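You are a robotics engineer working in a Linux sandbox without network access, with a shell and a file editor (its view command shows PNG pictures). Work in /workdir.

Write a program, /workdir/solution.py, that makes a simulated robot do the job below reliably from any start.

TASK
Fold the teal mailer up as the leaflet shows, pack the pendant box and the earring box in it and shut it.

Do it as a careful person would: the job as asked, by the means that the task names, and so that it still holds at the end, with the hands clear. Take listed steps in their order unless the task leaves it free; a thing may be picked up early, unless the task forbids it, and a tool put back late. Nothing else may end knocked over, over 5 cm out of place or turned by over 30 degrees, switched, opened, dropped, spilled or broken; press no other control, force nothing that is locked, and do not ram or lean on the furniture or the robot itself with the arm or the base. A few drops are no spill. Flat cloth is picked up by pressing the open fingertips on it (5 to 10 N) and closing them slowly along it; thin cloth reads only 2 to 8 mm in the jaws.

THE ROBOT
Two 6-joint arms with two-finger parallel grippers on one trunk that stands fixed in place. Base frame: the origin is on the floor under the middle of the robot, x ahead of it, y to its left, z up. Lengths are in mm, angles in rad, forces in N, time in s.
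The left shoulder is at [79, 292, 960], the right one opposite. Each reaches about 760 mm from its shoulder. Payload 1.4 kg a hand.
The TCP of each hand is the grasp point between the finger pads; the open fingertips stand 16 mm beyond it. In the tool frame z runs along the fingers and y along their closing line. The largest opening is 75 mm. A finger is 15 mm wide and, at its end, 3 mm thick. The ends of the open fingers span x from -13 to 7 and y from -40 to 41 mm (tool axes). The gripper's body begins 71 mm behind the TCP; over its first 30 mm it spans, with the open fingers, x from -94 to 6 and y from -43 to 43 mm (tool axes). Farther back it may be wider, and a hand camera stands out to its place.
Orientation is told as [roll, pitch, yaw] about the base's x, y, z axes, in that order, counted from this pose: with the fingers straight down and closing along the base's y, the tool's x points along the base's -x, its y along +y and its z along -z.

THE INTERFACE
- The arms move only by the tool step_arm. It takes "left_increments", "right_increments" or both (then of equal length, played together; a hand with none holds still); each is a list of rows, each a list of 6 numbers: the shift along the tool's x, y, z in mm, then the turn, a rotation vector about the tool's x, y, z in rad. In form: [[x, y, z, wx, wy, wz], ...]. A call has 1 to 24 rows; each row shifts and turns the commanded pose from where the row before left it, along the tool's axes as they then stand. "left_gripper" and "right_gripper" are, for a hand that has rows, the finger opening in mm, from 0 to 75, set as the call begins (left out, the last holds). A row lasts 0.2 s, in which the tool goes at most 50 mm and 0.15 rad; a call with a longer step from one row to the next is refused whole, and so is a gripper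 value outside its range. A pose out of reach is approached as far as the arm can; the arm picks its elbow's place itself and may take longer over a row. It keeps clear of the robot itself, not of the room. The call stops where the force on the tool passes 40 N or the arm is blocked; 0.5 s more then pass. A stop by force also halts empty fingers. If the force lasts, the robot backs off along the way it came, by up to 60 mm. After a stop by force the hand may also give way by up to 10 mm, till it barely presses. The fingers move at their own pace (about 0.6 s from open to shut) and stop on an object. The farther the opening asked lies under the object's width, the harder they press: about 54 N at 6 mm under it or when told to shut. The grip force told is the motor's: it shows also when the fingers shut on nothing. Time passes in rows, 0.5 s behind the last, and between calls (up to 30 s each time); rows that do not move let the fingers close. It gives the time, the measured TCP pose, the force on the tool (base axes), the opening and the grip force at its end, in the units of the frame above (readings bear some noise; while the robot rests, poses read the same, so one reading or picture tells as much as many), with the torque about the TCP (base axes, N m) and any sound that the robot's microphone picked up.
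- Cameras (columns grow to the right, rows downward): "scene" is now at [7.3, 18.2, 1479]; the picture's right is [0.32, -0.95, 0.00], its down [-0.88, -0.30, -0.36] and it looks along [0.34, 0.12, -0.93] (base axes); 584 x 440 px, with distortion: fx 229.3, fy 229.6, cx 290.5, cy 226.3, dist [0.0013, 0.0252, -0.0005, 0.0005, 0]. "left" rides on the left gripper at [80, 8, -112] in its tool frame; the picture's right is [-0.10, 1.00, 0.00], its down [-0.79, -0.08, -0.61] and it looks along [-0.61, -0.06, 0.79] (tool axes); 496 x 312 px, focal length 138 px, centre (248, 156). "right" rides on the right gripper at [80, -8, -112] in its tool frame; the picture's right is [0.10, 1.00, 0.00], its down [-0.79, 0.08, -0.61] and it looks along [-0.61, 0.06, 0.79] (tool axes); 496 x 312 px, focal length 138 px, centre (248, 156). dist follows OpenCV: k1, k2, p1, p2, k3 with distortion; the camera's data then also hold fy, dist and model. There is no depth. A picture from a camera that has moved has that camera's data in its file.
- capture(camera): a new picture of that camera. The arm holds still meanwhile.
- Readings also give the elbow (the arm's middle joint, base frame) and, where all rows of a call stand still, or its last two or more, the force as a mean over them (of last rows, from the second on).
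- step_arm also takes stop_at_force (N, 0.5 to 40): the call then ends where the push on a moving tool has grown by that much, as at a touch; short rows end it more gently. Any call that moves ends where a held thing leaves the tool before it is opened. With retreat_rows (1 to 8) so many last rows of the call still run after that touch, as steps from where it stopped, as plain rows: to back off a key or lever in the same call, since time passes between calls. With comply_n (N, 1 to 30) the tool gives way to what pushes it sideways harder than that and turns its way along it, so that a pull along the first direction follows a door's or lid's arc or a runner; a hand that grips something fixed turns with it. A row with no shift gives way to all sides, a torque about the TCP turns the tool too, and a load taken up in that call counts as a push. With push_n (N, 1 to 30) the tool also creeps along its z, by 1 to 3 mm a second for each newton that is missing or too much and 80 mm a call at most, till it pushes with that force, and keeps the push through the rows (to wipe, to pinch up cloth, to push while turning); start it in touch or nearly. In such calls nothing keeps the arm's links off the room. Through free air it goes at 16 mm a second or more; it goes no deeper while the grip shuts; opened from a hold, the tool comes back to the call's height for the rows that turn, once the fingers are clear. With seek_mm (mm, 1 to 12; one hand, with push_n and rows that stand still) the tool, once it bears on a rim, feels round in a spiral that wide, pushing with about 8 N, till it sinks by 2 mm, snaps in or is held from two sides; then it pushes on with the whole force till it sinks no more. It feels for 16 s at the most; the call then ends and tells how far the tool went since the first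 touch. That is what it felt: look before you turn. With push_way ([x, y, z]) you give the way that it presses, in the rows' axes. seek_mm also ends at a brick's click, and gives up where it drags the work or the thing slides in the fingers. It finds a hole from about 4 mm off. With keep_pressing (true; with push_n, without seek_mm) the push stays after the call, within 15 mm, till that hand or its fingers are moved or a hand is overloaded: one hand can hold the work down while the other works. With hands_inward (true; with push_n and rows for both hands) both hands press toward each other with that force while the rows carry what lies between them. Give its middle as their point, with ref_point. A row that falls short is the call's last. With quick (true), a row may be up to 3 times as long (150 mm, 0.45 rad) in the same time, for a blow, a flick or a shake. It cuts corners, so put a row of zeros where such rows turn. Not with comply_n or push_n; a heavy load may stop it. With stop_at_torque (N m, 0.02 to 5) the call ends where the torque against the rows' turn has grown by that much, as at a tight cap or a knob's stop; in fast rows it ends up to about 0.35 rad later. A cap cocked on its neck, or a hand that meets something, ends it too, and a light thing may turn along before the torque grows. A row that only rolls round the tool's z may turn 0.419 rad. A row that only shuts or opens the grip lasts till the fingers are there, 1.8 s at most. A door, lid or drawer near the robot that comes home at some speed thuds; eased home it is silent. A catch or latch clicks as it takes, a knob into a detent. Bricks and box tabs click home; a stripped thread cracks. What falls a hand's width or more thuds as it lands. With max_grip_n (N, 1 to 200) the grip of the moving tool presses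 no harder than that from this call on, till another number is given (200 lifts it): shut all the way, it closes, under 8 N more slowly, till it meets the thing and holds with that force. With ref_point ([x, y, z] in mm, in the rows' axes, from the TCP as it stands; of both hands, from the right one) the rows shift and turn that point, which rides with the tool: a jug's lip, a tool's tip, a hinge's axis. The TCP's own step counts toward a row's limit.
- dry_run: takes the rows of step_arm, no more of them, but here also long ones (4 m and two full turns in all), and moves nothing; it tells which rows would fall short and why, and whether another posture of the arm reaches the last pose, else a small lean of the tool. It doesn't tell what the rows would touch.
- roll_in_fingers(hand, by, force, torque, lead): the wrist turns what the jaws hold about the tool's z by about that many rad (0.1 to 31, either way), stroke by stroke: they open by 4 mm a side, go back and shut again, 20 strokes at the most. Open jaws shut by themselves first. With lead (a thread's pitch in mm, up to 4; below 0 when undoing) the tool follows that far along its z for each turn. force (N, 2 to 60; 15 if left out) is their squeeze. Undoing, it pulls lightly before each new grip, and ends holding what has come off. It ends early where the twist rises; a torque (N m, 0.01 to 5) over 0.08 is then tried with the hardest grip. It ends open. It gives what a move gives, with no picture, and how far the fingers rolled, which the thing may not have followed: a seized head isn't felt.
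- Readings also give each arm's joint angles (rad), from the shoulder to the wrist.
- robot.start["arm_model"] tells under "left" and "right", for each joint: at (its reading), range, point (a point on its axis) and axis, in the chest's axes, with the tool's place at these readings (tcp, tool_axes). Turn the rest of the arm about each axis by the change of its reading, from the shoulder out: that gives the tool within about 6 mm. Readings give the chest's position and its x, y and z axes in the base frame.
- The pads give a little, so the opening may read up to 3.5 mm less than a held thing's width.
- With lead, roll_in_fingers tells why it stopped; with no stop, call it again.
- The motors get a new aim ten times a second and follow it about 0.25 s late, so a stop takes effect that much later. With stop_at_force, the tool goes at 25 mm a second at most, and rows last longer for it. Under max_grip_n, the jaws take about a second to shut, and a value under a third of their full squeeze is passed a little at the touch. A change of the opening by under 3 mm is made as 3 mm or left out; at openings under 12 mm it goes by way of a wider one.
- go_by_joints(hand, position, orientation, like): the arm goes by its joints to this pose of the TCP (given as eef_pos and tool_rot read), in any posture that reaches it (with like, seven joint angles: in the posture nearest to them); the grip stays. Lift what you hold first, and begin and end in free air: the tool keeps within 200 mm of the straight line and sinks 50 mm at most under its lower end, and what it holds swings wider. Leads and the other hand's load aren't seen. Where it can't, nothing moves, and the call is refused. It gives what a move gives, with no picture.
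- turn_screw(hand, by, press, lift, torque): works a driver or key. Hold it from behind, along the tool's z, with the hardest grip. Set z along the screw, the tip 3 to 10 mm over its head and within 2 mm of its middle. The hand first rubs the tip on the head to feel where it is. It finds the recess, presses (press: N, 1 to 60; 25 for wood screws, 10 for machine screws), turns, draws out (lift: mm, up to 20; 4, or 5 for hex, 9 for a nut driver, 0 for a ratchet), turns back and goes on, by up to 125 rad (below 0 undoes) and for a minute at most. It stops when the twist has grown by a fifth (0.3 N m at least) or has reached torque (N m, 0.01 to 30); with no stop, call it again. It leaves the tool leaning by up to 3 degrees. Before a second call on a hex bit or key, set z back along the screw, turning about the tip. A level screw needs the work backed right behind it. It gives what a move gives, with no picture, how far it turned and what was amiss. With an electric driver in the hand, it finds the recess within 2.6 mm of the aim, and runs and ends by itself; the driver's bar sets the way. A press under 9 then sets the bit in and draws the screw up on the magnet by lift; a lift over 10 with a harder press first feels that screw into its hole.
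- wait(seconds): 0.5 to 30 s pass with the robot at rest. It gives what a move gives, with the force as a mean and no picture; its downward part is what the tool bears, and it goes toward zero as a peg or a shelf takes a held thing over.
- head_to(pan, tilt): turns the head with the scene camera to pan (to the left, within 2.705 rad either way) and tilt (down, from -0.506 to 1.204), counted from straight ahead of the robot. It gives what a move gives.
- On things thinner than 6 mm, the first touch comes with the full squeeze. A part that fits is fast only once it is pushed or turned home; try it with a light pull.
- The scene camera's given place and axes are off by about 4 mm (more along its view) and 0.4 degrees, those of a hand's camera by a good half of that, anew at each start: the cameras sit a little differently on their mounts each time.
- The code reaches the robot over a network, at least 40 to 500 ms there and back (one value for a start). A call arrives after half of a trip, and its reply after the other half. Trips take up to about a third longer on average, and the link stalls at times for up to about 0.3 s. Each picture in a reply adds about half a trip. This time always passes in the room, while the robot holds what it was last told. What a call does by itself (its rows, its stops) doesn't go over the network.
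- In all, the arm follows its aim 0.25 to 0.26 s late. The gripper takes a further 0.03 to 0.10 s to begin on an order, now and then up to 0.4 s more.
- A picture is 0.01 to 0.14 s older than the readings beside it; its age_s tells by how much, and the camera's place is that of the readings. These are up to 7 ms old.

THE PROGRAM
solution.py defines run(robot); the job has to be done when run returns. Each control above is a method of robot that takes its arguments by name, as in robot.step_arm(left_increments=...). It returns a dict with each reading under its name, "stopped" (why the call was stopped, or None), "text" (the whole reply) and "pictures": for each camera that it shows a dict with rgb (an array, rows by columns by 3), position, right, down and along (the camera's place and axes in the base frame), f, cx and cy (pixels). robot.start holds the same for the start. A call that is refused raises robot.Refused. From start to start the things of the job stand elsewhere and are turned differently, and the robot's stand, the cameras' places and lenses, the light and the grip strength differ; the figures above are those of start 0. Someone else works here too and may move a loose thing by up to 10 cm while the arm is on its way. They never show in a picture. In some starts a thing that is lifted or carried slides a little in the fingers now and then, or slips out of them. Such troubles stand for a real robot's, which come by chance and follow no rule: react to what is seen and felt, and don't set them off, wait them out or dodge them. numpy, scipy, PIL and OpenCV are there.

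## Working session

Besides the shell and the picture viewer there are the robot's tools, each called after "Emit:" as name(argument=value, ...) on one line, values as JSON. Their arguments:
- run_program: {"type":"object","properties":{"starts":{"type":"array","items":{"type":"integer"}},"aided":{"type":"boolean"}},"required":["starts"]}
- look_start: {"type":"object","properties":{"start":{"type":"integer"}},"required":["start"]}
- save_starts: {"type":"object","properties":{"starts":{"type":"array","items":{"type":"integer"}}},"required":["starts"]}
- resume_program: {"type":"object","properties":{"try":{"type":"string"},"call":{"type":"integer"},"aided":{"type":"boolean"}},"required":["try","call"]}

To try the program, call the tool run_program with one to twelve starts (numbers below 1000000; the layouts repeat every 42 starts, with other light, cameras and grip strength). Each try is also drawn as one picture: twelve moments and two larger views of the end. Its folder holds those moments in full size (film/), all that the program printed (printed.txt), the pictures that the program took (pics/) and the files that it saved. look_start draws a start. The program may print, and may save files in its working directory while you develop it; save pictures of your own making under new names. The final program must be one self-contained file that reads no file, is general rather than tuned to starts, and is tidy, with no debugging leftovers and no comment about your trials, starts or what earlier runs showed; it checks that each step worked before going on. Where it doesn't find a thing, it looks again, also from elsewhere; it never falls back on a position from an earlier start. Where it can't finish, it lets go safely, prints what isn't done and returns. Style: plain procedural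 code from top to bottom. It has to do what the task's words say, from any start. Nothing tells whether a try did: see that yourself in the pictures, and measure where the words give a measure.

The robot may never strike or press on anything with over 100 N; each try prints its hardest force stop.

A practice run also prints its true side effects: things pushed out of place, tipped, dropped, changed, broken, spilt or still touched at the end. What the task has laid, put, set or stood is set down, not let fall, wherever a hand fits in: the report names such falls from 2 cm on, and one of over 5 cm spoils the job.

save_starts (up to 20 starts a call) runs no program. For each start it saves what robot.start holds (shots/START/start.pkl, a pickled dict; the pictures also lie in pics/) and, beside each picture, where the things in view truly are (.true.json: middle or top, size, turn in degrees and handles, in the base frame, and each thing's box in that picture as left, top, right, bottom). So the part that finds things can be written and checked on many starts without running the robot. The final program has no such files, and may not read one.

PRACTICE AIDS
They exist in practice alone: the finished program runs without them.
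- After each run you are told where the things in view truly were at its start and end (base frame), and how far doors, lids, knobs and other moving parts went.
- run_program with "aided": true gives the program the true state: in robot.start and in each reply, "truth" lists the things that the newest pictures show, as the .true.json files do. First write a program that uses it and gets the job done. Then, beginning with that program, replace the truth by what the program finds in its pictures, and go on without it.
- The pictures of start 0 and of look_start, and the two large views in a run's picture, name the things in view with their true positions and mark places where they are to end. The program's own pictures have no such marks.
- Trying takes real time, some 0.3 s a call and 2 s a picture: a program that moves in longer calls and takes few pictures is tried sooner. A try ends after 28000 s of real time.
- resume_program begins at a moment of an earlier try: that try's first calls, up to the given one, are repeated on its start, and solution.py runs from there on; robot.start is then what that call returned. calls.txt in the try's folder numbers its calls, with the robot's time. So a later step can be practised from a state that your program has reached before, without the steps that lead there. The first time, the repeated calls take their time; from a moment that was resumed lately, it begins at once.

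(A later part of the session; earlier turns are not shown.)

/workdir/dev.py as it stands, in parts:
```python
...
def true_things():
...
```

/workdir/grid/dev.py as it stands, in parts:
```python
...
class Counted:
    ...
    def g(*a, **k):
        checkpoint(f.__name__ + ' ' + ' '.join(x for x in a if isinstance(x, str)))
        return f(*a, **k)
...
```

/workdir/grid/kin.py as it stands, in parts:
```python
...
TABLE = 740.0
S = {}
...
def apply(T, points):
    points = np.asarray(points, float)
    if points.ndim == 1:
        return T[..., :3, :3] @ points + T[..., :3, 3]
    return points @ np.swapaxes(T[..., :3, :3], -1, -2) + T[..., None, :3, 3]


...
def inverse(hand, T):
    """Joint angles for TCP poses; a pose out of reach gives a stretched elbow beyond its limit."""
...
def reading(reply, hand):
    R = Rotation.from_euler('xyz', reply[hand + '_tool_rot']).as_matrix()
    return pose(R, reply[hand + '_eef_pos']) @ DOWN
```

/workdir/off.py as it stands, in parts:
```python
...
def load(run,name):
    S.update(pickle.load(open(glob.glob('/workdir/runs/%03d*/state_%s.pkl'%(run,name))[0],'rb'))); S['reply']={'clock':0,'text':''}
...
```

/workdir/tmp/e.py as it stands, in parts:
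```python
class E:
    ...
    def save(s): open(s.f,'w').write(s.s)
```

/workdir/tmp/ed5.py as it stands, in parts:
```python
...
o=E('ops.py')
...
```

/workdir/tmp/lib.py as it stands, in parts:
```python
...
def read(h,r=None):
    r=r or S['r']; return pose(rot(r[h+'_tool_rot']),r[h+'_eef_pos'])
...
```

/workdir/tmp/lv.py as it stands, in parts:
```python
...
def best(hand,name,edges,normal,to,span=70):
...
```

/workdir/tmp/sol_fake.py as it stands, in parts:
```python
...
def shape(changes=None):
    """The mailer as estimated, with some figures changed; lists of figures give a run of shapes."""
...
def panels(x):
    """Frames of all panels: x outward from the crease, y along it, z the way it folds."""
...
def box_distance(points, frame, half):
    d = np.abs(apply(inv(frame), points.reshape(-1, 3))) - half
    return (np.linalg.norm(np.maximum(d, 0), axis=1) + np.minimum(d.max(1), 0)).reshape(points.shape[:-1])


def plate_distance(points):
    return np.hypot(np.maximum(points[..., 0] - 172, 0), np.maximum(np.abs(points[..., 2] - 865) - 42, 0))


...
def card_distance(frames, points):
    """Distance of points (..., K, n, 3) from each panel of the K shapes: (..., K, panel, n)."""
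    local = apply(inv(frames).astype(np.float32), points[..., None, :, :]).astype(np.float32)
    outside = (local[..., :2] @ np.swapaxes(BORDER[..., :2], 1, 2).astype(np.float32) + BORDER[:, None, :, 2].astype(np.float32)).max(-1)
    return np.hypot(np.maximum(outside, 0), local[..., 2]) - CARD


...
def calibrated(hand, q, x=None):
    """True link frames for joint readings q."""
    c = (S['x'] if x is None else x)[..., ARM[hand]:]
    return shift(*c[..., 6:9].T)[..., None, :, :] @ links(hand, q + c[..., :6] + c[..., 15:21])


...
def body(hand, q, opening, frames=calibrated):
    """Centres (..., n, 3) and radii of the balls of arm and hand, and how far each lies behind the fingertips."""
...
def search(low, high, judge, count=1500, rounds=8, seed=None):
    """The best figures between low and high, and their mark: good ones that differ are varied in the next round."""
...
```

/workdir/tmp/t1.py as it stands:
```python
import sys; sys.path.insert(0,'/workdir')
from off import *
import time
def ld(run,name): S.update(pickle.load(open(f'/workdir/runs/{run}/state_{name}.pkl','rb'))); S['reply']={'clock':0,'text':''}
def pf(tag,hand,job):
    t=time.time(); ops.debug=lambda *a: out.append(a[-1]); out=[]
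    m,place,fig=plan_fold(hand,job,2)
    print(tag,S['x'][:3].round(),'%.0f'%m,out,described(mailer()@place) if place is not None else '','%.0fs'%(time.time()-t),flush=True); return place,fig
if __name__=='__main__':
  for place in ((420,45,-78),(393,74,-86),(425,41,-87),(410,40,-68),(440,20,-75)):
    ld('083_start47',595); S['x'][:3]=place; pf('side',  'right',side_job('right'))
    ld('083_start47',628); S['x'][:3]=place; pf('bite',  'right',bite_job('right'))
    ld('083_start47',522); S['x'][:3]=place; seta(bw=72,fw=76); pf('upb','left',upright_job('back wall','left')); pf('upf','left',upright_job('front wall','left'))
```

```bash
cd /workdir; export OMP_NUM_THREADS=1 OPENBLAS_NUM_THREADS=1; cat > tmp/lean.py <<'E'
from t1 import *
import re
for d in sorted(glob.glob('/workdir/runs/%s_start*'%sys.argv[1])):
    txt=open(d+'/texts.txt').read().split('## ')[1:]; states=sorted(int(f.split('_')[-1][:-4]) for f in glob.glob(d+'/state_*.pkl'))
    stages={int(l.split()[2]):' '.join(l.split()[3:]) for l in open(d+'/out.txt') if ' == ' in l}; best={}
    for t in txt:
        m=re.search(r'the (\w+) ([\w ]+) leant on ([\w ]+), up to (\d+) N',t)
        if m:
            n=int(t.split()[0]); st=max(s for s in states if s<=n); k=(st,m[1],m[2])
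            if int(m[4])>best.get(k,(0,))[0]: best[k]=(int(m[4]),n,t)
    for (st,hand,part),(f,n,t) in best.items():
        ld(d.split('/')[-1],st); g=lambda k: np.array(eval(re.search(hand+'_'+k+r': (.*)',t)[1]))
        q=inverse(hand,reading({hand+'_eef_pos':g('eef_pos'),hand+'_tool_rot':g('tool_rot')},hand)); c,r,b=body(hand,q,0); c,r=c[:13],r[:13]
        gaps={'plate':plate_distance(c)-r,'table':c[:,2]-TABLE-r,'card':card_distance(panels(shape()[None]),c[None]).min((0,1))-r,**{k:box_distance(c,*v)-r for k,v in S['things'].items() if k in('wall','leaflet')}}
        print(d.split('start')[1],stages[st][-16:],hand,part,f,'N call',n,'q',q.round(),' '.join('%s %.0f(%d)'%(k,v.min(),v.argmin()) for k,v in gaps.items() if v.min()<60))
E
cd tmp; python3 lean.py 084 | cut -c1-170; python3 lean.py 083 | cut -c1-150; cd ..; sed -n 1,200p kin.py | sed -n 1,114p | grep -n -E "^LOW|^HIGH|def |^[A-Z_]+ *=" | cut -c1-150
```

```text
101 ld the back wall left forearm 7 N call 223 q [  4.  71.  62.  49.  60. -40.] table 54(12) card 55(9) leaflet 9(8)
107 ld the back wall left forearm 10 N call 184 q [ 6. 66. 66. 45. 72.  4.] leaflet 25(8)
107 ld the back wall left forearm 6 N call 194 q [ 8. 70. 57. 60. 73. 14.] leaflet 10(8)
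109 ld the back wall left forearm 8 N call 299 q [ 10.  56. 113.   6.  83.   5.] table 24(9) card 39(6) leaflet 7(8)
109 he left back ear left forearm 10 N call 435 q [ -2.  69.  58.  68.  30. -16.] card 53(9) leaflet 8(8)
116 ld the back wall left forearm 14 N call 271 q [ 17.  51. 105.  39.  54. -42.] table 60(12) card 58(9) leaflet 6(8)
116 ray within reach left forearm 27 N call 354 q [-17.  10. 151.  17.  24.  73.] plate 18(9) card 8(8)
121 ld the back wall left forearm 8 N call 332 q [22. 56. 96. 28. 60. 13.] table 55(12) leaflet 23(8)
121 l the right wall right forearm 11 N call 925 q [46. 50. 78. 41.  8. 38.] card 3(8)
123 ll the left wall left forearm 9 N call 483 q [ 23.  51. 112.   6.  64.   0.] table 52(12) leaflet 12(8)
123 he left lid wing left forearm 7 N call 825 q [ 7. 67. 63. 58. 75. -2.] leaflet 24(8)
92 ld the back wall left forearm 6 N call 333 q [ 17.  25. 140.   7.  67. -31.] 
92 ld the back wall left forearm 5 N call 342 q [ 22.  50. 107.  28.  78.   8.] leaflet 11(8)
92 e right lid wing right forearm 37 N call 786 q [ -6.  50.  97.  28. -61.  14.] wall 23(8)
92 e right lid wing right forearm 30 N call 844 q [ -6.  45.  94.  44. -49.  -9.] wall 25(8)
95 ld the back wall left forearm 11 N call 261 q [ -0.  77.  51.  67.  62. -35.] table 53(8) card 33(6) leaflet 15(8)
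95 he left lid wing left forearm 9 N call 854 q [ 6. 66. 56. 67. 66. -3.] leaflet 15(8)
14 ld the back wall left forearm 9 N call 245 q [ -1.  65.  70.  55.  50. -42.] card 59(12) leaflet 10(8)
17 he left back ear left forearm 8 N call 341 q [ 3. 73. 54. 70. 59. 39.] leaflet 16(8)
23 ld the back wall left forearm 8 N call 257 q [  1.  70.  65.  57.  64. -14.] table 58(8) card 50(6) leaflet 26(8)
23 he left back ear left forearm 8 N call 338 q [ 4. 68. 72. 50. 63. 13.] table 49(12) leaflet 19(8)
23 ll the left wall left forearm 5 N call 504 q [ 21.  52. 108.   8.  62.  -3.] table 57(12) leaflet 19(8)
32 ld the back wall left forearm 16 N call 332 q [ 31.  39. 122.  23.  59.  18.] leaflet 13(8)
32 ld the back wall left forearm 4 N call 358 q [ 34.  46. 126.  15.  66.  15.] plate 59(9) table 52(12) leaflet 13(8)
32 he left back ear left forearm 7 N call 584 q [  3.  54.  97.  38.  56. -21.] card 54(12) leaflet 44(8)
42 ank within reach left forearm 10 N call 100 q [-28.  79.  27.  78.  -4.  91.] 
43 ld the back wall left forearm 9 N call 221 q [ 1. 74. 61. 48. 74. -7.] table 42(8) card 59(6) leaflet 8(8)
43 ll the left wall left forearm 4 N call 437 q [ 8. 67. 71. 59. 77. 28.] table 59(8) leaflet 0(8)
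47 ll the left wall left forearm 13 N call 578 q [-25.  29. 115.  25.  -4. -28.] card 58(8)
53 ld the back wall left forearm 10 N call 242 q [  3.  73.  61.  67.  57. -29.] table 53(8) leaflet 7(8)
53 ll the left wall left forearm 8 N call 464 q [ 26.  42. 127.  -9.  65.   2.] leaflet 14(8)
53 l the right wall left forearm 12 N call 584 q [-29.  40.  87.  52.   4.  57.] card 13(8)
53 l the right wall left forearm 10 N call 593 q [-29.  40.  87.  53.   3.  57.] card 2(8)
69 ld the back wall left forearm 7 N call 240 q [14. 71. 64. 51. 60.  6.] table 56(12) leaflet 31(8)
69 ray within reach left forearm 8 N call 318 q [-19.  30. 122.  29.  -4. -98.] card 12(8)
71 ld the back wall left forearm 6 N call 218 q [ 3. 75. 59. 56. 70.  1.] table 38(8) leaflet 23(8)
8 ld the back wall left forearm 5 N call 291 q [ 9. 58. 86. 39. 75.  5.] leaflet 8(8)
8 l the right wall right forearm 24 N call 608 q [-11.  53. 110.   2. -62.  23.] table 48(12) wall 10(8)
8 he left lid wing left forearm 7 N call 781 q [ 6. 67. 57. 63. 68. -1.] leaflet 14(8)
81 ld the back wall left forearm 13 N call 255 q [12. 59. 70. 68. 52. 16.] leaflet 26(8)
81 ll the left wall left forearm 5 N call 494 q [ 25.  49. 116.   8.  63.   4.] table 53(12) leaflet 10(8)
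7:HANDS = ('left', 'right')
8:TABLE = 740.0
9:S = {}
14:def turn(axis, degrees):
25:def shift(x, y=0.0, z=0.0):
32:def pose(R, p):
40:def inv(T):
45:def apply(T, points):
52:def twist(v):
57:def untwist(T):
61:def unit(v):
68:DOWN = np.diag([-1.0, 1, -1, 1])
69:SIDE = {'left': 1, 'right': -1}
70:LOW = np.array([-148, -88, 41, -88, -88, -118.0])  # a straighter elbow lets the hand lag behind its readings
71:HIGH = np.array([148, 118, 175, 88, 88, 118.0])
72:TOOL = shift(44, 0, 166.3)
75:def links(hand, q):
85:def forward(hand, q):
89:def inverse(hand, T):
105:def jacobian(hand, q, point):
112:def reading(reply, hand):
```

```bash
cd /workdir; export OMP_NUM_THREADS=1 OPENBLAS_NUM_THREADS=1; sed -n 75,84p kin.py; cat > tmp/lean2.py <<'E'
from t1 import *
import re
rows=[]
for d in sorted(glob.glob('/workdir/runs/08[34]_start*')):
    txt=open(d+'/texts.txt').read().split('## ')[1:]; states=sorted(int(f.split('_')[-1][:-4]) for f in glob.glob(d+'/state_*.pkl'))
    txt=[t for t in txt if 'step_arm' in t[:20]]; last=None
    for t,nx in zip(txt,txt[1:]):
        n=int(t.split()[0]); st=max(s for s in states if s<=n)
        if st==0: continue
        if st!=last: ld(d.split('/')[-1],st); last=st; est=dict(S['things']); true_things(); tru=S['things']['leaflet']
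        for hand,key in (('left','leaflet'),('right','wall')):
            m=[re.search(r'the %s forearm leant on ([\w ]+), up to (\d+) N'%hand,u) for u in (t,nx)]
            g=lambda k: np.array(eval(re.search(hand+'_'+k+r': (.*)',t)[1]))
            q=inverse(hand,reading({hand+'_eef_pos':g('eef_pos'),hand+'_tool_rot':g('tool_rot')},hand)); F=calibrated(hand,q)[3]; p=apply(F,[0,0,74.])
            box=tru if key=='leaflet' else est[key]
            pts=p+np.vstack([np.zeros(3),np.eye(3)]); dd=box_distance(pts,*box); nrm=-(dd[1:]-dd[0])@F[:3,:3]
            if dd[0]<125: rows.append((hand=='left',bool(m[0]) and bool(m[1]),bool(m[0]) or bool(m[1]),dd[0],*nrm,box_distance(p[None],*est[key])[0],int(d.split('start')[1])))
rows=np.array(rows); np.save('lean.npy',rows)
for r in rows[rows[:,1]>0][::2]: print('LR'[int(1-r[0])],int(r[8]),'d %.0f est %.0f'%(r[3],r[7]),(10*r[4:7]).round())
free=rows[(rows[:,2]==0)&(rows[:,0]>0)]
for lo in (-1,-.9,-.7,-.4,0,.4):
    s=free[(free[:,4]>=lo)&(free[:,4]<{-1:-.9,-.9:-.7,-.7:-.4,-.4:0,0:.4,.4:1}[lo])]
    print(lo,len(s),np.sort(s[:,3])[:12].round())
E
cd tmp; python3 lean2.py | cut -c1-120 | paste - - | column -t -s$'\t' | cut -c1-200
```

```text
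def links(hand, q):
    """Frames of the six links for joint angles in degrees; the last one is the TCP."""
    T = shift(60, 300 * SIDE[hand], 960) @ turn(2, q[..., 0])
    frames = [T]
    for k, offset, axis in ((1, (20, 0, 0), 1), (2, (0, 0, 264), 1), (3, (-60, 0, 245), 1), (4, (0, 0, 74), 0)):
        T = T @ shift(*offset) @ turn(axis, q[..., k])
        frames.append(T)
    return np.stack(frames + [T @ turn(2, q[..., 5]) @ TOOL], -3)

bash: column: command not found
```

```bash
cd /workdir/tmp; python3 - <<'E'
import numpy as np
rows=np.load('lean.npy')
print('; '.join('%s%d d%.0f e%.0f n%s'%('LR'[int(1-r[0])],r[8],r[3],r[7],(10*r[4:7]).round().astype(int).tolist()) for r in rows[rows[:,1]>0][::3]).replace(', ',','))
free=rows[(rows[:,2]==0)&(rows[:,0]>0)]
for lo,hi in ((-1,-.9),(-.9,-.7),(-.7,-.4),(-.4,0),(0,.4),(.4,1)):
    s=free[(free[:,4]>=lo)&(free[:,4]<hi)]
    print(lo,len(s),np.sort(s[:,3])[:12].round())
E
```

```text
L17 d92 e82 n[-7,6,4]; L23 d76 e81 n[-6,4,7]; L43 d73 e69 n[-6,7,5]; L53 d66 e71 n[-4,4,8]; L53 d62 e66 n[-4,4,8]; R8 d80 e80 n[-8,-6,2]; R8 d79 e79 n[-8,-6,3]; L107 d65 e76 n[-7,5,5]; L109 d75 e79 n[-7,5,5]; L121 d97 e96 n[-8,3,6]; L123 d73 e74 n[-6,4,7]; R92 d92 e92 n[-8,-6,1]; R92 d92 e92 n[-8,-6,1]; R92 d92 e92 n[-8,-6,-2]; L95 d86 e77 n[-6,7,5]
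-1 12 [ 98.  98. 103. 103. 104. 109. 116. 116. 117. 118. 120. 121.]
-0.9 193 [67. 67. 68. 70. 76. 76. 77. 77. 77. 78. 79. 79.]
-0.7 390 [55. 58. 59. 59. 60. 61. 61. 62. 63. 65. 65. 65.]
-0.4 185 [54. 55. 55. 56. 62. 65. 65. 66. 66. 71. 74. 74.]
0 100 [58. 58. 58. 58. 58. 58. 58. 58. 58. 58. 63. 74.]
0.4 30 [70. 71. 84. 84. 84. 84. 84. 84. 84. 84. 84. 84.]
```

```bash
cd /workdir/tmp; python3 - <<'E'
import numpy as np
rows=np.load('lean.npy'); rows=rows[rows[:,0]>0]
n=rows[:,4:7]; az=np.degrees(np.arctan2(n[:,1],-n[:,0])); el=np.degrees(np.arcsin(np.clip(n[:,2],-1,1)))
for a in (-30,0,20,40,60):
  for e in (-30,10,25,40):
    s=(az>=a)&(az<{-30:0,0:20,20:40,40:60,60:100}[a])&(el>=e)&(el<{-30:10,10:25,25:40,40:70}[e])
    if s.sum()>2: print(a,e,s.sum(),'free',np.sort(rows[s&(rows[:,2]==0),3])[:8].round().astype(int),'touch',np.sort(rows[s&(rows[:,1]>0),3]).round().astype(int)[:10])
E
python3 -c "
import numpy as np; s=np.load('../spheres.npy'); print(s.shape)"; python3 - <<'E'
import pickle,cv2,numpy as np,re
d='/workdir/runs/084_start109'
L=pickle.load(open(d+'/log.pkl','rb'))
t=[float(l.split()[0]) for l in open(d+'/out.txt') if 'push left' in l][0]
P=[e for e in L if e['tag']=='pic' and t-1<e['r']['clock']<t+1]
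out=[cv2.resize(e['pic']['rgb'],(700,500),interpolation=cv2.INTER_CUBIC) for e in P if e['cam']=='scene']
d='/workdir/runs/084_start92'
L=pickle.load(open(d+'/log.pkl','rb'))
P=[e for e in L if e['tag']=='pic' and 1536<e['r']['clock']<1542 and e['cam']=='scene']
out+=[cv2.resize(e['pic']['rgb'],(700,500),interpolation=cv2.INTER_CUBIC) for e in P][:1]
cv2.imwrite('a.png',np.hstack(out)[...,::-1])
E
```

```text
-30 10 4 free [103 103 104 109] touch []
-30 25 15 free [ 80  86  86  87  87 102 104 104] touch [87]
-30 40 12 free [82 82 83 83 84 84 86 89] touch []
0 10 8 free [106 112 116 116 117 118 120 121] touch []
0 25 18 free [86 87 87 87 87 87 87 87] touch []
0 40 9 free [85 86 87 87 89 90 91 91] touch []
20 -30 4 free [ 98 111 112 113] touch []
20 10 103 free [70 76 79 81 81 81 82 85] touch [102]
20 25 105 free [65 65 65 65 65 65 66 67] touch [65 65 73 74 75 77 80 82 83 92]
20 40 52 free [68 75 80 86 88 91 92 95] touch [73 75 76 79 79 95]
40 10 44 free [77 82 84 84 85 85 86 87] touch [67 92]
40 25 264 free [58 59 59 60 61 61 62 63] touch [72 73 86]
40 40 51 free [55 55 56 65 74 74 78 79] touch [61 62 64 65 66]
60 25 26 free [ 71  84  93  96  96  96 101 101] touch []
60 40 131 free [54 55 62 65 66 66 74 75] touch []
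(23, 4)
```

View /workdir/tmp/a.png

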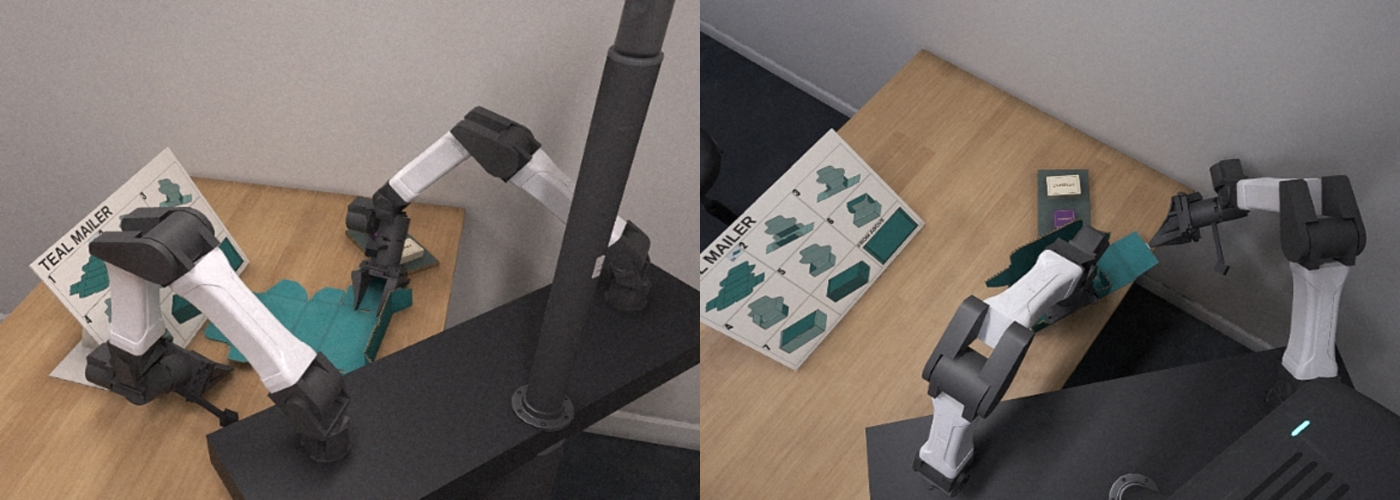

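```bash
cd /workdir; export OMP_NUM_THREADS=1 OPENBLAS_NUM_THREADS=1; (timeout 560 python3 -u fake.py 8 > tmp/f8.txt 2>&1 &) ; c() { n=$(grep -n "$2" runs/084_start$1/out.txt | head -1 | cut -d: -f1); echo "--$1"; sed -n "$((n-$3)),$((n+$4))p" runs/084_start$1/out.txt | sed -E 's/ +/ /g; s/\(the readings.*one//; s/ off \[[^]]*\]//' | cut -c1-${5:-170}; }; c 109 "row 1" 6 1 230; c 101 "no free way" 3 2; c 101 "out of reach" 3 0 260; c 101 "pack the boxes: a hand" 7 2; c 123 "pendant box was" 7 3; c 116 "no room" 4 1; c 86 "has been moved" 3 2; grep -E "seating|squeezed|SOUND|peek.*lwt" runs/084_start109/out.txt | head -12 | sed -E 's/ +/ /g' | cut -c1-100
```

```text
--109
 0.0 == 0 find the mailer and the boxes
 17.9 room [ 585.2 -402.2] [ 0.7 0.7 129.6] [-538.2 449.9 1.6] [1.3 1.7 3.3 5.3 4.9] ('leaflet', array([621.4, 400.7, 838.6])) ('board', array([ 535.5, -142. , 746. ])) ('pendant box', array([ 489.5, -140.9, 762.2])) ('earring box
 31.2 look 229/234 at 305,92,741,-75 t0 
 67.3 room [ 592.2 -401.2] [ 0.7 0.7 129.9] [-541.9 446.8 -5.3] [1.2 2.2 3.1 4.9 4.5] ('leaflet', array([629.3, 389.8, 838.6])) ('board', array([ 536. , -144.9, 746. ])) ('pendant box', array([ 488.1, -142.2, 761.6])) ('earring bo
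 67.3 == 28 slide the blank within reach
 67.3 slide [337.2 56.9 -79.9] [314.6 83.7 -79.3] 0.0 14.7 14.7
While trying to slide the blank within reach: row 1 steps farther than a row can; nothing moved.
 82.7 stopped: None ['right hand out of reach, approached as far as the arm can: row 13 (row 13: joint 4 at its end (1 is at the shoulder); short by 4.0 mm and 0.087 rad)'] [-0.7, -0.5, -0.9] [-1.7, 0.3, 0.0]
--101
 812.2 look 178/206 rbe 84 
 812.2 == 409 fold the right front ear
 812.2 plan right right front ear work 5, same pin
While trying to fold the right front ear: no free way for the right hand.
 837.2 look 260/302 at 424,48,741,-87 t0 
 844.4 == 419 fold the right front ear
--101
1129.2 SOUND heard: click
1132.4 seating -3 8 10.6 10.2 (-93 5 4|y90 l29>-97) [8.3, -6.1, -0.2]
 peek liw 100 at 408,66,741,-65 t0
1136.8 stopped: None ["left hand out of reach, approached as far as the arm can: row 1 (row 1: the arm can't take that pose from this posture; short by 0.0 mm and 0.052 rad)"] [-1.5, 0.8, 0.6] [-1.8, 0.8, 26.7]
--101
1409.1 spot earring box 0.5 [693.4 -90.9 763. ] ([693.0, -93.0, 761.0], -48.0, 0)
1409.1 == 741 pack the boxes
1409.1 grip pendant box 9.2 right [ 1.4 8.6 -43.8 0.1 0. ]
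1417.2 spot pendant box 0.4 [ 624.9 -148.7 763.9] ([623.0, -149.0, 762.0], -48.0, 0)
1426.5 pick pendant box [ 1.4 8.6 -43.8 0.1 0. ] [2.9 2. 4.3] [1.5, 0.4, 1.2] 51.2 28.4
1428.5 put pendant box 9.0 (31 2 20|y91 l33>-96)
1432.8 stopped: stopped in row 8 (right hand): the held thing left the tool; the commanded pose is now the measured one [] [-0.6, 0.1, 0.1] [-0.2, -0.1, -0.7]
While trying to pack the boxes: a hand met something.
1448.1 spot pendant box 0.2 [541.6 -83.6 752. ] ([540.0, -84.0, 756.0], -24.0, 8)
1448.1 == 766 pack the boxes
--123
1185.4 drag pendant box (163 246 33|y6 l67>-85) (165 241 24|y6 l65>-86) [4.4, 1.9, -1.2]
1190.1 spot pendant box 0.7 [655.2 -57.8 762.9] ([663.0, -63.0, 762.0], 119.0, 0)
1190.1 == 717 pack the boxes
1190.1 grip pendant box -59.2 left [ 1.3 3. -45.9 9.6 -1. ]
1190.1 drag pendant box 10.7
1200.6 spot pendant box 0.2 [655.2 -57.8 762.9] ([663.0, -63.0, 762.0], 119.0, 0)
1210.7 spot pendant box 0.7 [656. -59.2 763.5] ([663.0, -63.0, 762.0], 119.0, 0)
While trying to pack the boxes: the pendant box was hidden.
1222.4 == 733 pack the boxes
1222.4 grip pendant box -67.7 left [ 1.1 15.4 -48.9 -0.7 -0.8]
1222.4 drag pendant box 9.8
--116
 575.8 plan left left lid wing work 8 pin 14
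 575.8 slide [355.9 36.3 -75.9] [313.8 83. -77.7] -2.8 14.2 7.5
 612.1 look 114/139 WRONG tf 35(0) lbe 12(-21) riw 17(11)
 620.9 pin right (144 -13 -0|y6 l2>61) [-2.2, -3.5, 9.7] dz -3.0 roll -1.6
While trying to flatten the left lid wing: no room for the left hand at its goal.
 624.5 look 214/275 fw 81 WRONG tf 36(0) lbe 11(-21) riw 17(11)
--86
 915.7 == 509 fold the left back ear
 915.7 plan left left back ear work 8 pin 12
 932.1 look 156/223 fw 85 bw 90 llw -2 at 405,64,741,-68 t0 WRONG llw -8(-2)
While trying to fold the left back ear: the mailer has been moved.
 935.4 look 281/341 WRONG llw -8(-2)
 942.3 look 323/364 WRONG llw -6(-2)
 peek lfe 90 low 90 lwt 22 liw 37
 peek fw 91 bw 89 lwt 75 liw 88
1572.6 squeezed 8.7 22.0 (-91 15 16|y90 l33>-90) [1.4, 0.7, -0.6]
 peek l -5 lwt 70
1577.8 seating 7 15 10.4 30.9 (-92 10 16|y90 l32>-79) [-0.6, 12.5, 10.8]
 peek lwt 73
1582.0 seating -3 8 9.3 24.6 (-95 6 14|y90 l31>-94) [5.0, -4.1, 6.9]
 peek lwt 72 at 349,52,741,-83 t0
1586.6 seating 10 22 13.9 25.5 (-93 5 13|y90 l31>-73) [3.6, 11.0, 16.0]
 peek l -8 lwt 76
1591.5 seating -4 7 11.0 10.6 (-94 -7 7|y91 l28>-98) [4.6, -6.5, -0.3]
1596.4 seating 13 30 16.8 34.8 (-94 -7 6|y90 l29>-67) [-2.6, 16.5, 19.4]
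```

```bash
cd /workdir; cat pack.py
```

```text
from ops import *


# ---------------------------------------------------------------- packing the boxes

CORNERS = np.array([(x, y, z) for x in (-1, 1) for y in (-1, 1) for z in (-1, 1)])


def in_tray(name):
    x, y, _ = (inv(mailer()) @ S['things'][name][0])[:3, 3]
    return abs(x) < 70 and abs(y) < 42 and name not in S['carried']


def seek(name, near, reach):
    """Look for a box from above, if need be from several sides."""
    tried = []
    for hand in ('right', 'right', 'left', 'right'):
        tried.append(overlook(hand, np.r_[near, TABLE + 20], 150 + 20 * len(tried), tried))
        views = pictures((hand, 'scene'))
        find_board(views, S['things']['board'][0][:2, 3], 120)
        if spotted(views, name, near, reach + 60 * len(tried)):
            return
    raise Trouble('the %s is not to be seen' % name)


def spotted(views, name, near, reach):
    mark = find_item(views, name, near, reach, 0.22)
    debug('   spot', name, mark, S['things'][name][0][:3, 3], item_truth(name))
    return mark > 0.22


def check_place(name, hand):
    """With a hand about to touch a box: see where it is, and make sure that it is still there."""
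    before = S['things'][name][0]
    if not spotted(pictures((hand, 'scene')), name, before[:2, 3], 130):
        seek(name, before[:2, 3], 130)
        raise Trouble('the %s was hidden' % name)
    frame, half = S['things'][name]
    turns = frame @ turn(2, np.arange(0, 360, 90 if half[0] == half[1] else 180))
    frame = turns[np.argmax(turns[:, :3, 0] @ before[:3, 0])]
    S['things'][name] = frame, half
    if np.linalg.norm(apply(frame, half) - apply(before, half)) > 22:
        raise Trouble('the %s has been moved' % name)
    return frame


def grips(name, figures):
    """Poses of the fingertips in a box's frame, as they come down and once they have shut."""
    half = ITEMS[name]
    quarter, skew, pitch, roll, along = figures.T
    quarter = 90 * np.floor(quarter) if half[0] == half[1] else 180 * np.floor(quarter / 2)
    height = 4 + 6 * np.abs(np.sin(np.radians(pitch))) + half[1] * np.abs(np.sin(np.radians(roll)))
    middle = turn(2, quarter) @ shift(along * (half[0] - 10), 0, height - half[2])
    return middle @ turn(2, skew) @ turn(0, roll) @ turn(1, pitch) @ DOWN, middle @ turn(1, pitch) @ DOWN


def reaching(T):
    return np.stack([shift(0, 0, 24) @ T @ shift(0, 0, -30), T], -3)


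def plan_grip(hand, name):
    def judge(figures):
        cost = np.abs(figures[:, 1:] - [0, -30, 0, 0]) @ [0.15, 0.08, 0.7, 1.5]
        return rate(hand, reaching(S['things'][name][0] @ grips(name, figures)[0]), 75, None, cost)

    figures, mark = search([0, -22, -50, -10, -1], [3.99, 22, 50, 10, 1], judge, 1000, 6)
    return mark, hand, figures


def plan_put(hand, name, held, tray):
    """Where to set a box down that is held so: in one half of the tray, or else on the table.
    Gives the mark and the box's pose in the mailer's frame."""
    half = ITEMS[name]
    others = [thing for key, thing in S['things'].items() if key != name]

    def frames(figures):
        x, y, quarter, yaw, pitch, roll = figures.T
        F = shift(x, y) @ turn(0, roll) @ turn(1, pitch) @ turn(2, 90 * np.floor(quarter) + yaw)
        return shift(0, 0, 2 * CARD * tray - apply(F, CORNERS * half)[..., 2].min(1)) @ F

    def judge(figures):
        F = frames(figures)
        corners, T = apply(F, CORNERS * half), mailer() @ F @ held
        placed = apply(mailer(), corners)
        free = np.min([box_distance(placed, *thing) for thing in others], (0, 2))
        if tray:
            inner = (corners[..., 0] * np.sign(figures[:, :1])).min(1)
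            cost = 2 * np.maximum(np.abs(corners[..., :2]) - [70, 41], 0).max(1).sum(1) + 0.3 * np.maximum(10 - inner, 0) + 2 * np.maximum(-5 - inner, 0)
            cost += 2 * np.maximum(9 - free, 0) + 0.05 * np.abs(figures[:, 3]) + 0.15 * np.abs(figures[:, 1] - 2)
        else:
            free = np.min([free, inland(placed).min(1), card_distance(panels(shape()), placed.mean(1)).min(0) - 70], 0)
            cost = np.maximum(35 - free, 0) + 0.05 * np.abs(np.linalg.norm(T[:, :2, 3] - [60, 300 * SIDE[hand]], axis=1) - 530)
            cost += 0.015 * np.linalg.norm(T[:, :3, 3] - where(hand)[:3, 3], axis=1)
        return rate(hand, shift(0, 0, [95 * tray, 40, 0]) @ T[:, None], 2 * half[1] + 4, None, cost + 0.25 * np.abs(figures[:, 4:]).sum(1))

    high = np.array([50, 20, 3.99, 20, 13, 13] if tray else [400, 300, 3.99, 45, 10, 10])
    figures, mark = search(-high * [1, 1, 0, 1, 1, 1], high, judge, 1500 if tray else 4000, 7)
    return mark, frames(figures[None])[0]


def pick(name, hand, figures):
    """Take a box by two opposite sides and lift it."""
    half = ITEMS[name]
    touch, held = (T[0] for T in grips(name, figures[None]))
    approach(hand, reaching(S['things'][name][0] @ touch), 75)
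    T = check_place(name, hand) @ touch
    settle(hand, shift(0, 0, 12) @ T @ shift(0, 0, -16))
    move(hand, T, speed=8)
    move(hand, T, grip=0, max_grip_n=30, rest=6)
    debug('pick', name, figures, (where(hand) - T)[:3, 3], S['reply'][hand + '_force'], S['reply'][hand + '_width'], S['reply'][hand + '_grasp_force'])
    spots = [(x, y, 0) for x in np.linspace(-1, 1, 4) * (half[0] - 8) for y in np.linspace(-1, 1, 3) * (half[1] - 8)]
    S['load'][hand] = np.c_[apply(inv(held), spots), np.full(len(spots), 11)]
    S['carried'][name], S['opening'][hand] = (hand, held), S['reply'][hand + '_width']
    del S['things'][name]
    if abs(S['opening'][hand] - 2 * half[1] - 1) < 7:
        move(hand, [shift(0, 0, 15) @ T, shift(0, 0, 30) @ T @ shift(0, 0, -25)], speed=10)


def put(name):
    """Set the carried box down in the tray, or where that cannot be done with this grip, on the table."""
    def check():
        if abs(S['reply'][hand + '_width'] - 2 * ITEMS[name][1] - 1) > 7:
            raise Trouble('the %s is not between the fingers' % name)

    hand, held = S['carried'][name]
    check()
    load = S['load'].pop(hand)
    mark, place = plan_put(hand, name, held, True)
    if mark < -6:
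        mark, place = max((mark, place), plan_put(hand, name, held, False), key=lambda plan: plan[0])
    S['load'][hand] = load
    debug('put', name, mark, described(mailer() @ place @ held))
    height = 80 if abs(place[0, 3]) < 70 and abs(place[1, 3]) < 42 else 30
    approach(hand, shift(0, 0, [height, 0]) @ mailer() @ place @ held, None)
    check()
    look_again(hand)
    T = mailer() @ place @ held
    settle(hand, shift(0, 0, height) @ T)
    move(hand, [shift(0, 0, 8) @ T, T], speed=9)
    move(hand, T, [0, 0, -1.5], speed=5)
    debug('   down', (where(hand) - T)[:3, 3], S['reply'][hand + '_force'], S['reply'][hand + '_width'])
    release(name)
    move(hand, shift(0, 0, [20, height + 15]) @ T, speed=12)
    if not spotted(pictures((hand, 'scene')), name, T[:2, 3], 70):
        seek(name, T[:2, 3], 70)


def release(name):
    hand, held = S['carried'].pop(name)
    del S['load'][hand]
    frame = where(hand) @ inv(held)
    S['things'][name] = pose(turn(2, np.degrees(np.arctan2(frame[1, 0], frame[0, 0]))), [*frame[:2, 3], TABLE + 2 * CARD + ITEMS[name][2]]), ITEMS[name]
    move(hand, S['goal'][hand][0], grip=min(S['opening'][hand] + 8, 75), max_grip_n=200, rest=2)


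def plan_drag(name, quarter):
    """How the shut right hand hooks one side of a box and draws it to where it can be gripped.
    Gives the mark for that and the later grip, the path in the box's frame and where the box should end."""
    frame, half = S['things'].pop(name)
    balls, gaps, side = hand_balls(0)[:36], np.arange(3, 34, 3), turn(2, quarter)
    out, wide, _ = np.abs(half @ side[:3, :3])

    def hooks(figures):
        yaw, toward, lean, along, stroke = figures.T
        R = inv(frame) @ stance(yaw, toward, lean)
        tried = pose(R[:, None], (side @ shift(out + gaps, along[:, None], half[2] - 9))[..., :3, 3])
        clear = (box_distance(apply(tried, balls[:, :3]), np.eye(4), half) - balls[:, 3]).min(-1) > 0
        touch = tried[np.arange(len(figures)), clear.argmax(1)]
        steps = shift([6, 6, 0, 0] - stroke[:, None] * [0, 0, 0.5, 1], 0, [26, 0, 0, 0])
        share = stroke / (1 + (along / 25) ** 2)  # a box that is drawn off its middle turns rather than follows
        after = frame @ side @ shift(-share) @ turn(2, np.degrees(share * along / 25 ** 2)) @ inv(side)
        return side @ steps @ inv(side) @ touch[:, None], after, ~clear.any(1)

    def judge(figures):
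        paths, after, jammed = hooks(figures)
        way = after[:, :2, 3] - [60, -300]
        awry = np.degrees(np.arccos(np.abs(unit(way)[:, None] @ after[:, :2, :1 + (half[0] == half[1])]).max((1, 2)).clip(0, 1)))
        cost = 0.15 * np.maximum(np.linalg.norm(way, axis=1) + 1.3 * np.maximum(awry - 12, 0) - 640, 0) + 99 * jammed + 0.03 * figures[:, 4]
        for key, thing in S['things'].items():
            if key == 'board' and frame[2, 3] > thing[0][2, 3] + half[2]:
                cost += 0.3 * np.maximum(np.abs(apply(inv(thing[0]), after[:, :3, 3])[:, :2]) - BOARD[:2] + 15, 0).sum(1)
            else:
                cost += 0.3 * np.maximum(5 - box_distance(apply(after, CORNERS * half), *thing).min(1), 0)
        return rate('right', frame @ paths, 0, None, cost + 0.2 * np.maximum(figures[:, 2] - 58, 0))

    figures, _ = search([-270, -270, 0, 8 - wide, 20], [90, 90, 72, wide - 8, 60], judge, 2500, 10)
    (path,), (after,), _ = hooks(figures[None])
    mark = rate('right', (frame @ path)[None], 0)[0]
    S['things'][name] = after, half
    mark = min(mark + 6, plan_grip('right', name)[0])
    S['things'][name] = frame, half
    return mark, name, path, after


def drag(name, path, after, hand='right'):
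    approach(hand, shift(0, 0, [15, 0]) @ S['things'][name][0] @ path[:2], 0)
    above, *path = check_place(name, hand) @ path
    settle(hand, above)
    move(hand, path, speed=7)
    debug('drag', name, described(where(hand)), described(path[-1]), S['reply'][hand + '_force'])
    move(hand, shift(*(0.15 * (path[0] - path[-1])[:3, 3] + [0, 0, 30])) @ path[-1], speed=10)
    S['things'][name] = after, ITEMS[name]
    seek(name, after[:2, 3], 20)


def pack_step():
    """Bring one more box a step nearer to the tray."""
    for name in S['carried']:
        return put(name)
    left = [name for name in ITEMS if not in_tray(name)]
    (mark, hand, figures), name = max(((plan_grip(hand, name), name) for name in left for hand in HANDS), key=lambda plan: plan[0][0])
    debug('grip', name, mark, hand, figures)
    if mark < 0:
        drawn, *way = max((plan_drag(name, quarter) for name in left for quarter in (0, 90, 180, 270)), key=lambda plan: plan[0])
        debug('drag', way[0], drawn)
        if drawn > mark + 4:
            return drag(*way)
    if mark < -35:
        raise Trouble('no hand can grip the ' + name)
    pick(name, hand, figures)
    put(name)
```

```bash
cd /workdir; python3 - <<'E'
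import pickle,numpy as np,glob
for d in sorted(glob.glob('runs/084_start*')):
    L=pickle.load(open(d+'/log.pkl','rb')); last=None; o=[]
    st=[(float(l.split()[0]),''.join(w[0] for w in l.split()[3:] if w!='the')) for l in open(d+'/out.txt') if ' == ' in l]
    for e in L:
        if e['tag']=='pic' and e['truth']:
            for x in e['truth']:
                if x['name'] in('order board',):
                    p=np.r_[x['centre'][:2],x['yaw']]
                    if last is None or np.abs(p-last).max()>2.5:
                        c=e['r']['clock']; o.append('%s@%d %d,%d,%d'%([s for t,s in st if t<=c][-1],c,*p)); last=p
    if len(o)>1: print(d.split('start')[1],' | '.join(o))
E
grep -E " slide \[" runs/084_start121/out.txt | cut -c1-110; cat tmp/f8.txt | wc -l; tail -3 tmp/f8.txt | cut -c1-200; sed -n 1,60p fake.py | cut -c1-220
```

```text
109 fmab@6 530,-144,-94 | fbw@573 534,-147,-94
92 sbwr@75 587,-12,80 | ffw@350 598,-16,80
  60.5 slide [351.7  85.4 -67.5] [265.9 147.9 -30.5] -32.4 9.1 14.6
 114.6 slide [351.6  84.3 -67.2] [328.9 101.2 -58.4] 0.5 14.7 14.7
 243.0 slide [356.3  94.1 -69.6] [350.6  88.7 -68.1] 0.0 14.7 14.7
 444.6 slide [351.9  85.9 -67.8] [365.9  90.  -63.6] -0.2 14.4 14.7
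 620.8 slide [362.8  85.8 -71.9] [361.5  85.5 -67.7] 1.5 14.6 14.7
 798.9 slide [378.7  92.9 -79.6] [367.   96.6 -79.7] 0.0 12.3 14.4
 846.2 slide [387.9 101.9 -81.7] [376.5  97.6 -79.9] 0.0 10.2 14.2
 945.8 slide [405.1 110.7 -88.6] [371.3 108.8 -81.4] 0.0 13.8 14.4
1079.0 slide [392.2 101.6 -83.5] [384.4 119.3 -86.5] 0.0 13.7 14.4
11
  53.3 lever left riw to48 level -4.4 slant 0.0 risen 2.1 [-3.  0.  0.] [58.  0. 58.  0. 58.  0.]
  56.3 == 37 fold the left inner wall
  56.3 plan lever left inner wall -0.9
"ideal dummy robot: runs solution.py offline"
import sys,runpy,os,json,time
import util
from kin import *
class Fake:
    class Refused(Exception): pass
    def __init__(s,n):
        s.start=util.start(n);s.start['truth']=list(util.truth(n).values())
        s.T={h:reading(s.start,h) for h in HANDS};s.n=0;s.t=0;s.w={h:75 for h in HANDS}
    def reply(s):
        r=dict(stopped=None,text='heard: click',clock=s.t)
        for h in HANDS:
            T=s.T[h]
            G=s.G['S']
            if np.any(G['goal'][h][1]) if 'goal' in G else False: T=forward(h,s.G['joints_for'](h,G['goal'][h][0]))
            elif 'aim' in G: T=forward(h,G['aim'][h])
            r[h+'_eef_pos']=T[:3,3]*1;r[h+'_tool_rot']=Rotation.from_matrix((T@DOWN)[:3,:3]).as_euler('xyz');r[h+'_force']=[0,0,0];r[h+'_width']=max(2.6,s.w[h],G['opening'][h] if G.get('load',{}).get(h) is not None else 
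        return r
    def step_arm(s,**k):
        s.n+=1;s.t+=.7
        for i in range(max(len(k.get(h+'_increments',[])) for h in HANDS)):
            s.t+=.2
            for h in HANDS:
                if h+'_increments' in k:
                    r=k[h+'_increments'][i];s.T[h]=s.T[h]@twist(r);s.w[h]=49 if k.get('max_grip_n')==30 else k.get(h+'_gripper',s.w[h])
                    assert np.linalg.norm(r[:3])<50 and np.linalg.norm(r[3:])<.15,r
        return s.reply()
    def go_by_joints(s,**k): return s.reply()
    def wait(s,**k): return s.reply()
    def capture(s,camera): return dict(pictures=s.start['pictures'],truth=s.start['truth'])
f=Fake(int(sys.argv[1]));os.chdir('/workdir/tmp');os.environ['FAKE']=sys.argv[1]
f.G={};exec(compile(open(os.environ.get('SOL','/workdir/solution.py')).read(),'solution.py','exec'),f.G);t=time.time();f.G['run'](f);print('calls',f.n,'cpu',round(time.time()-t))
```

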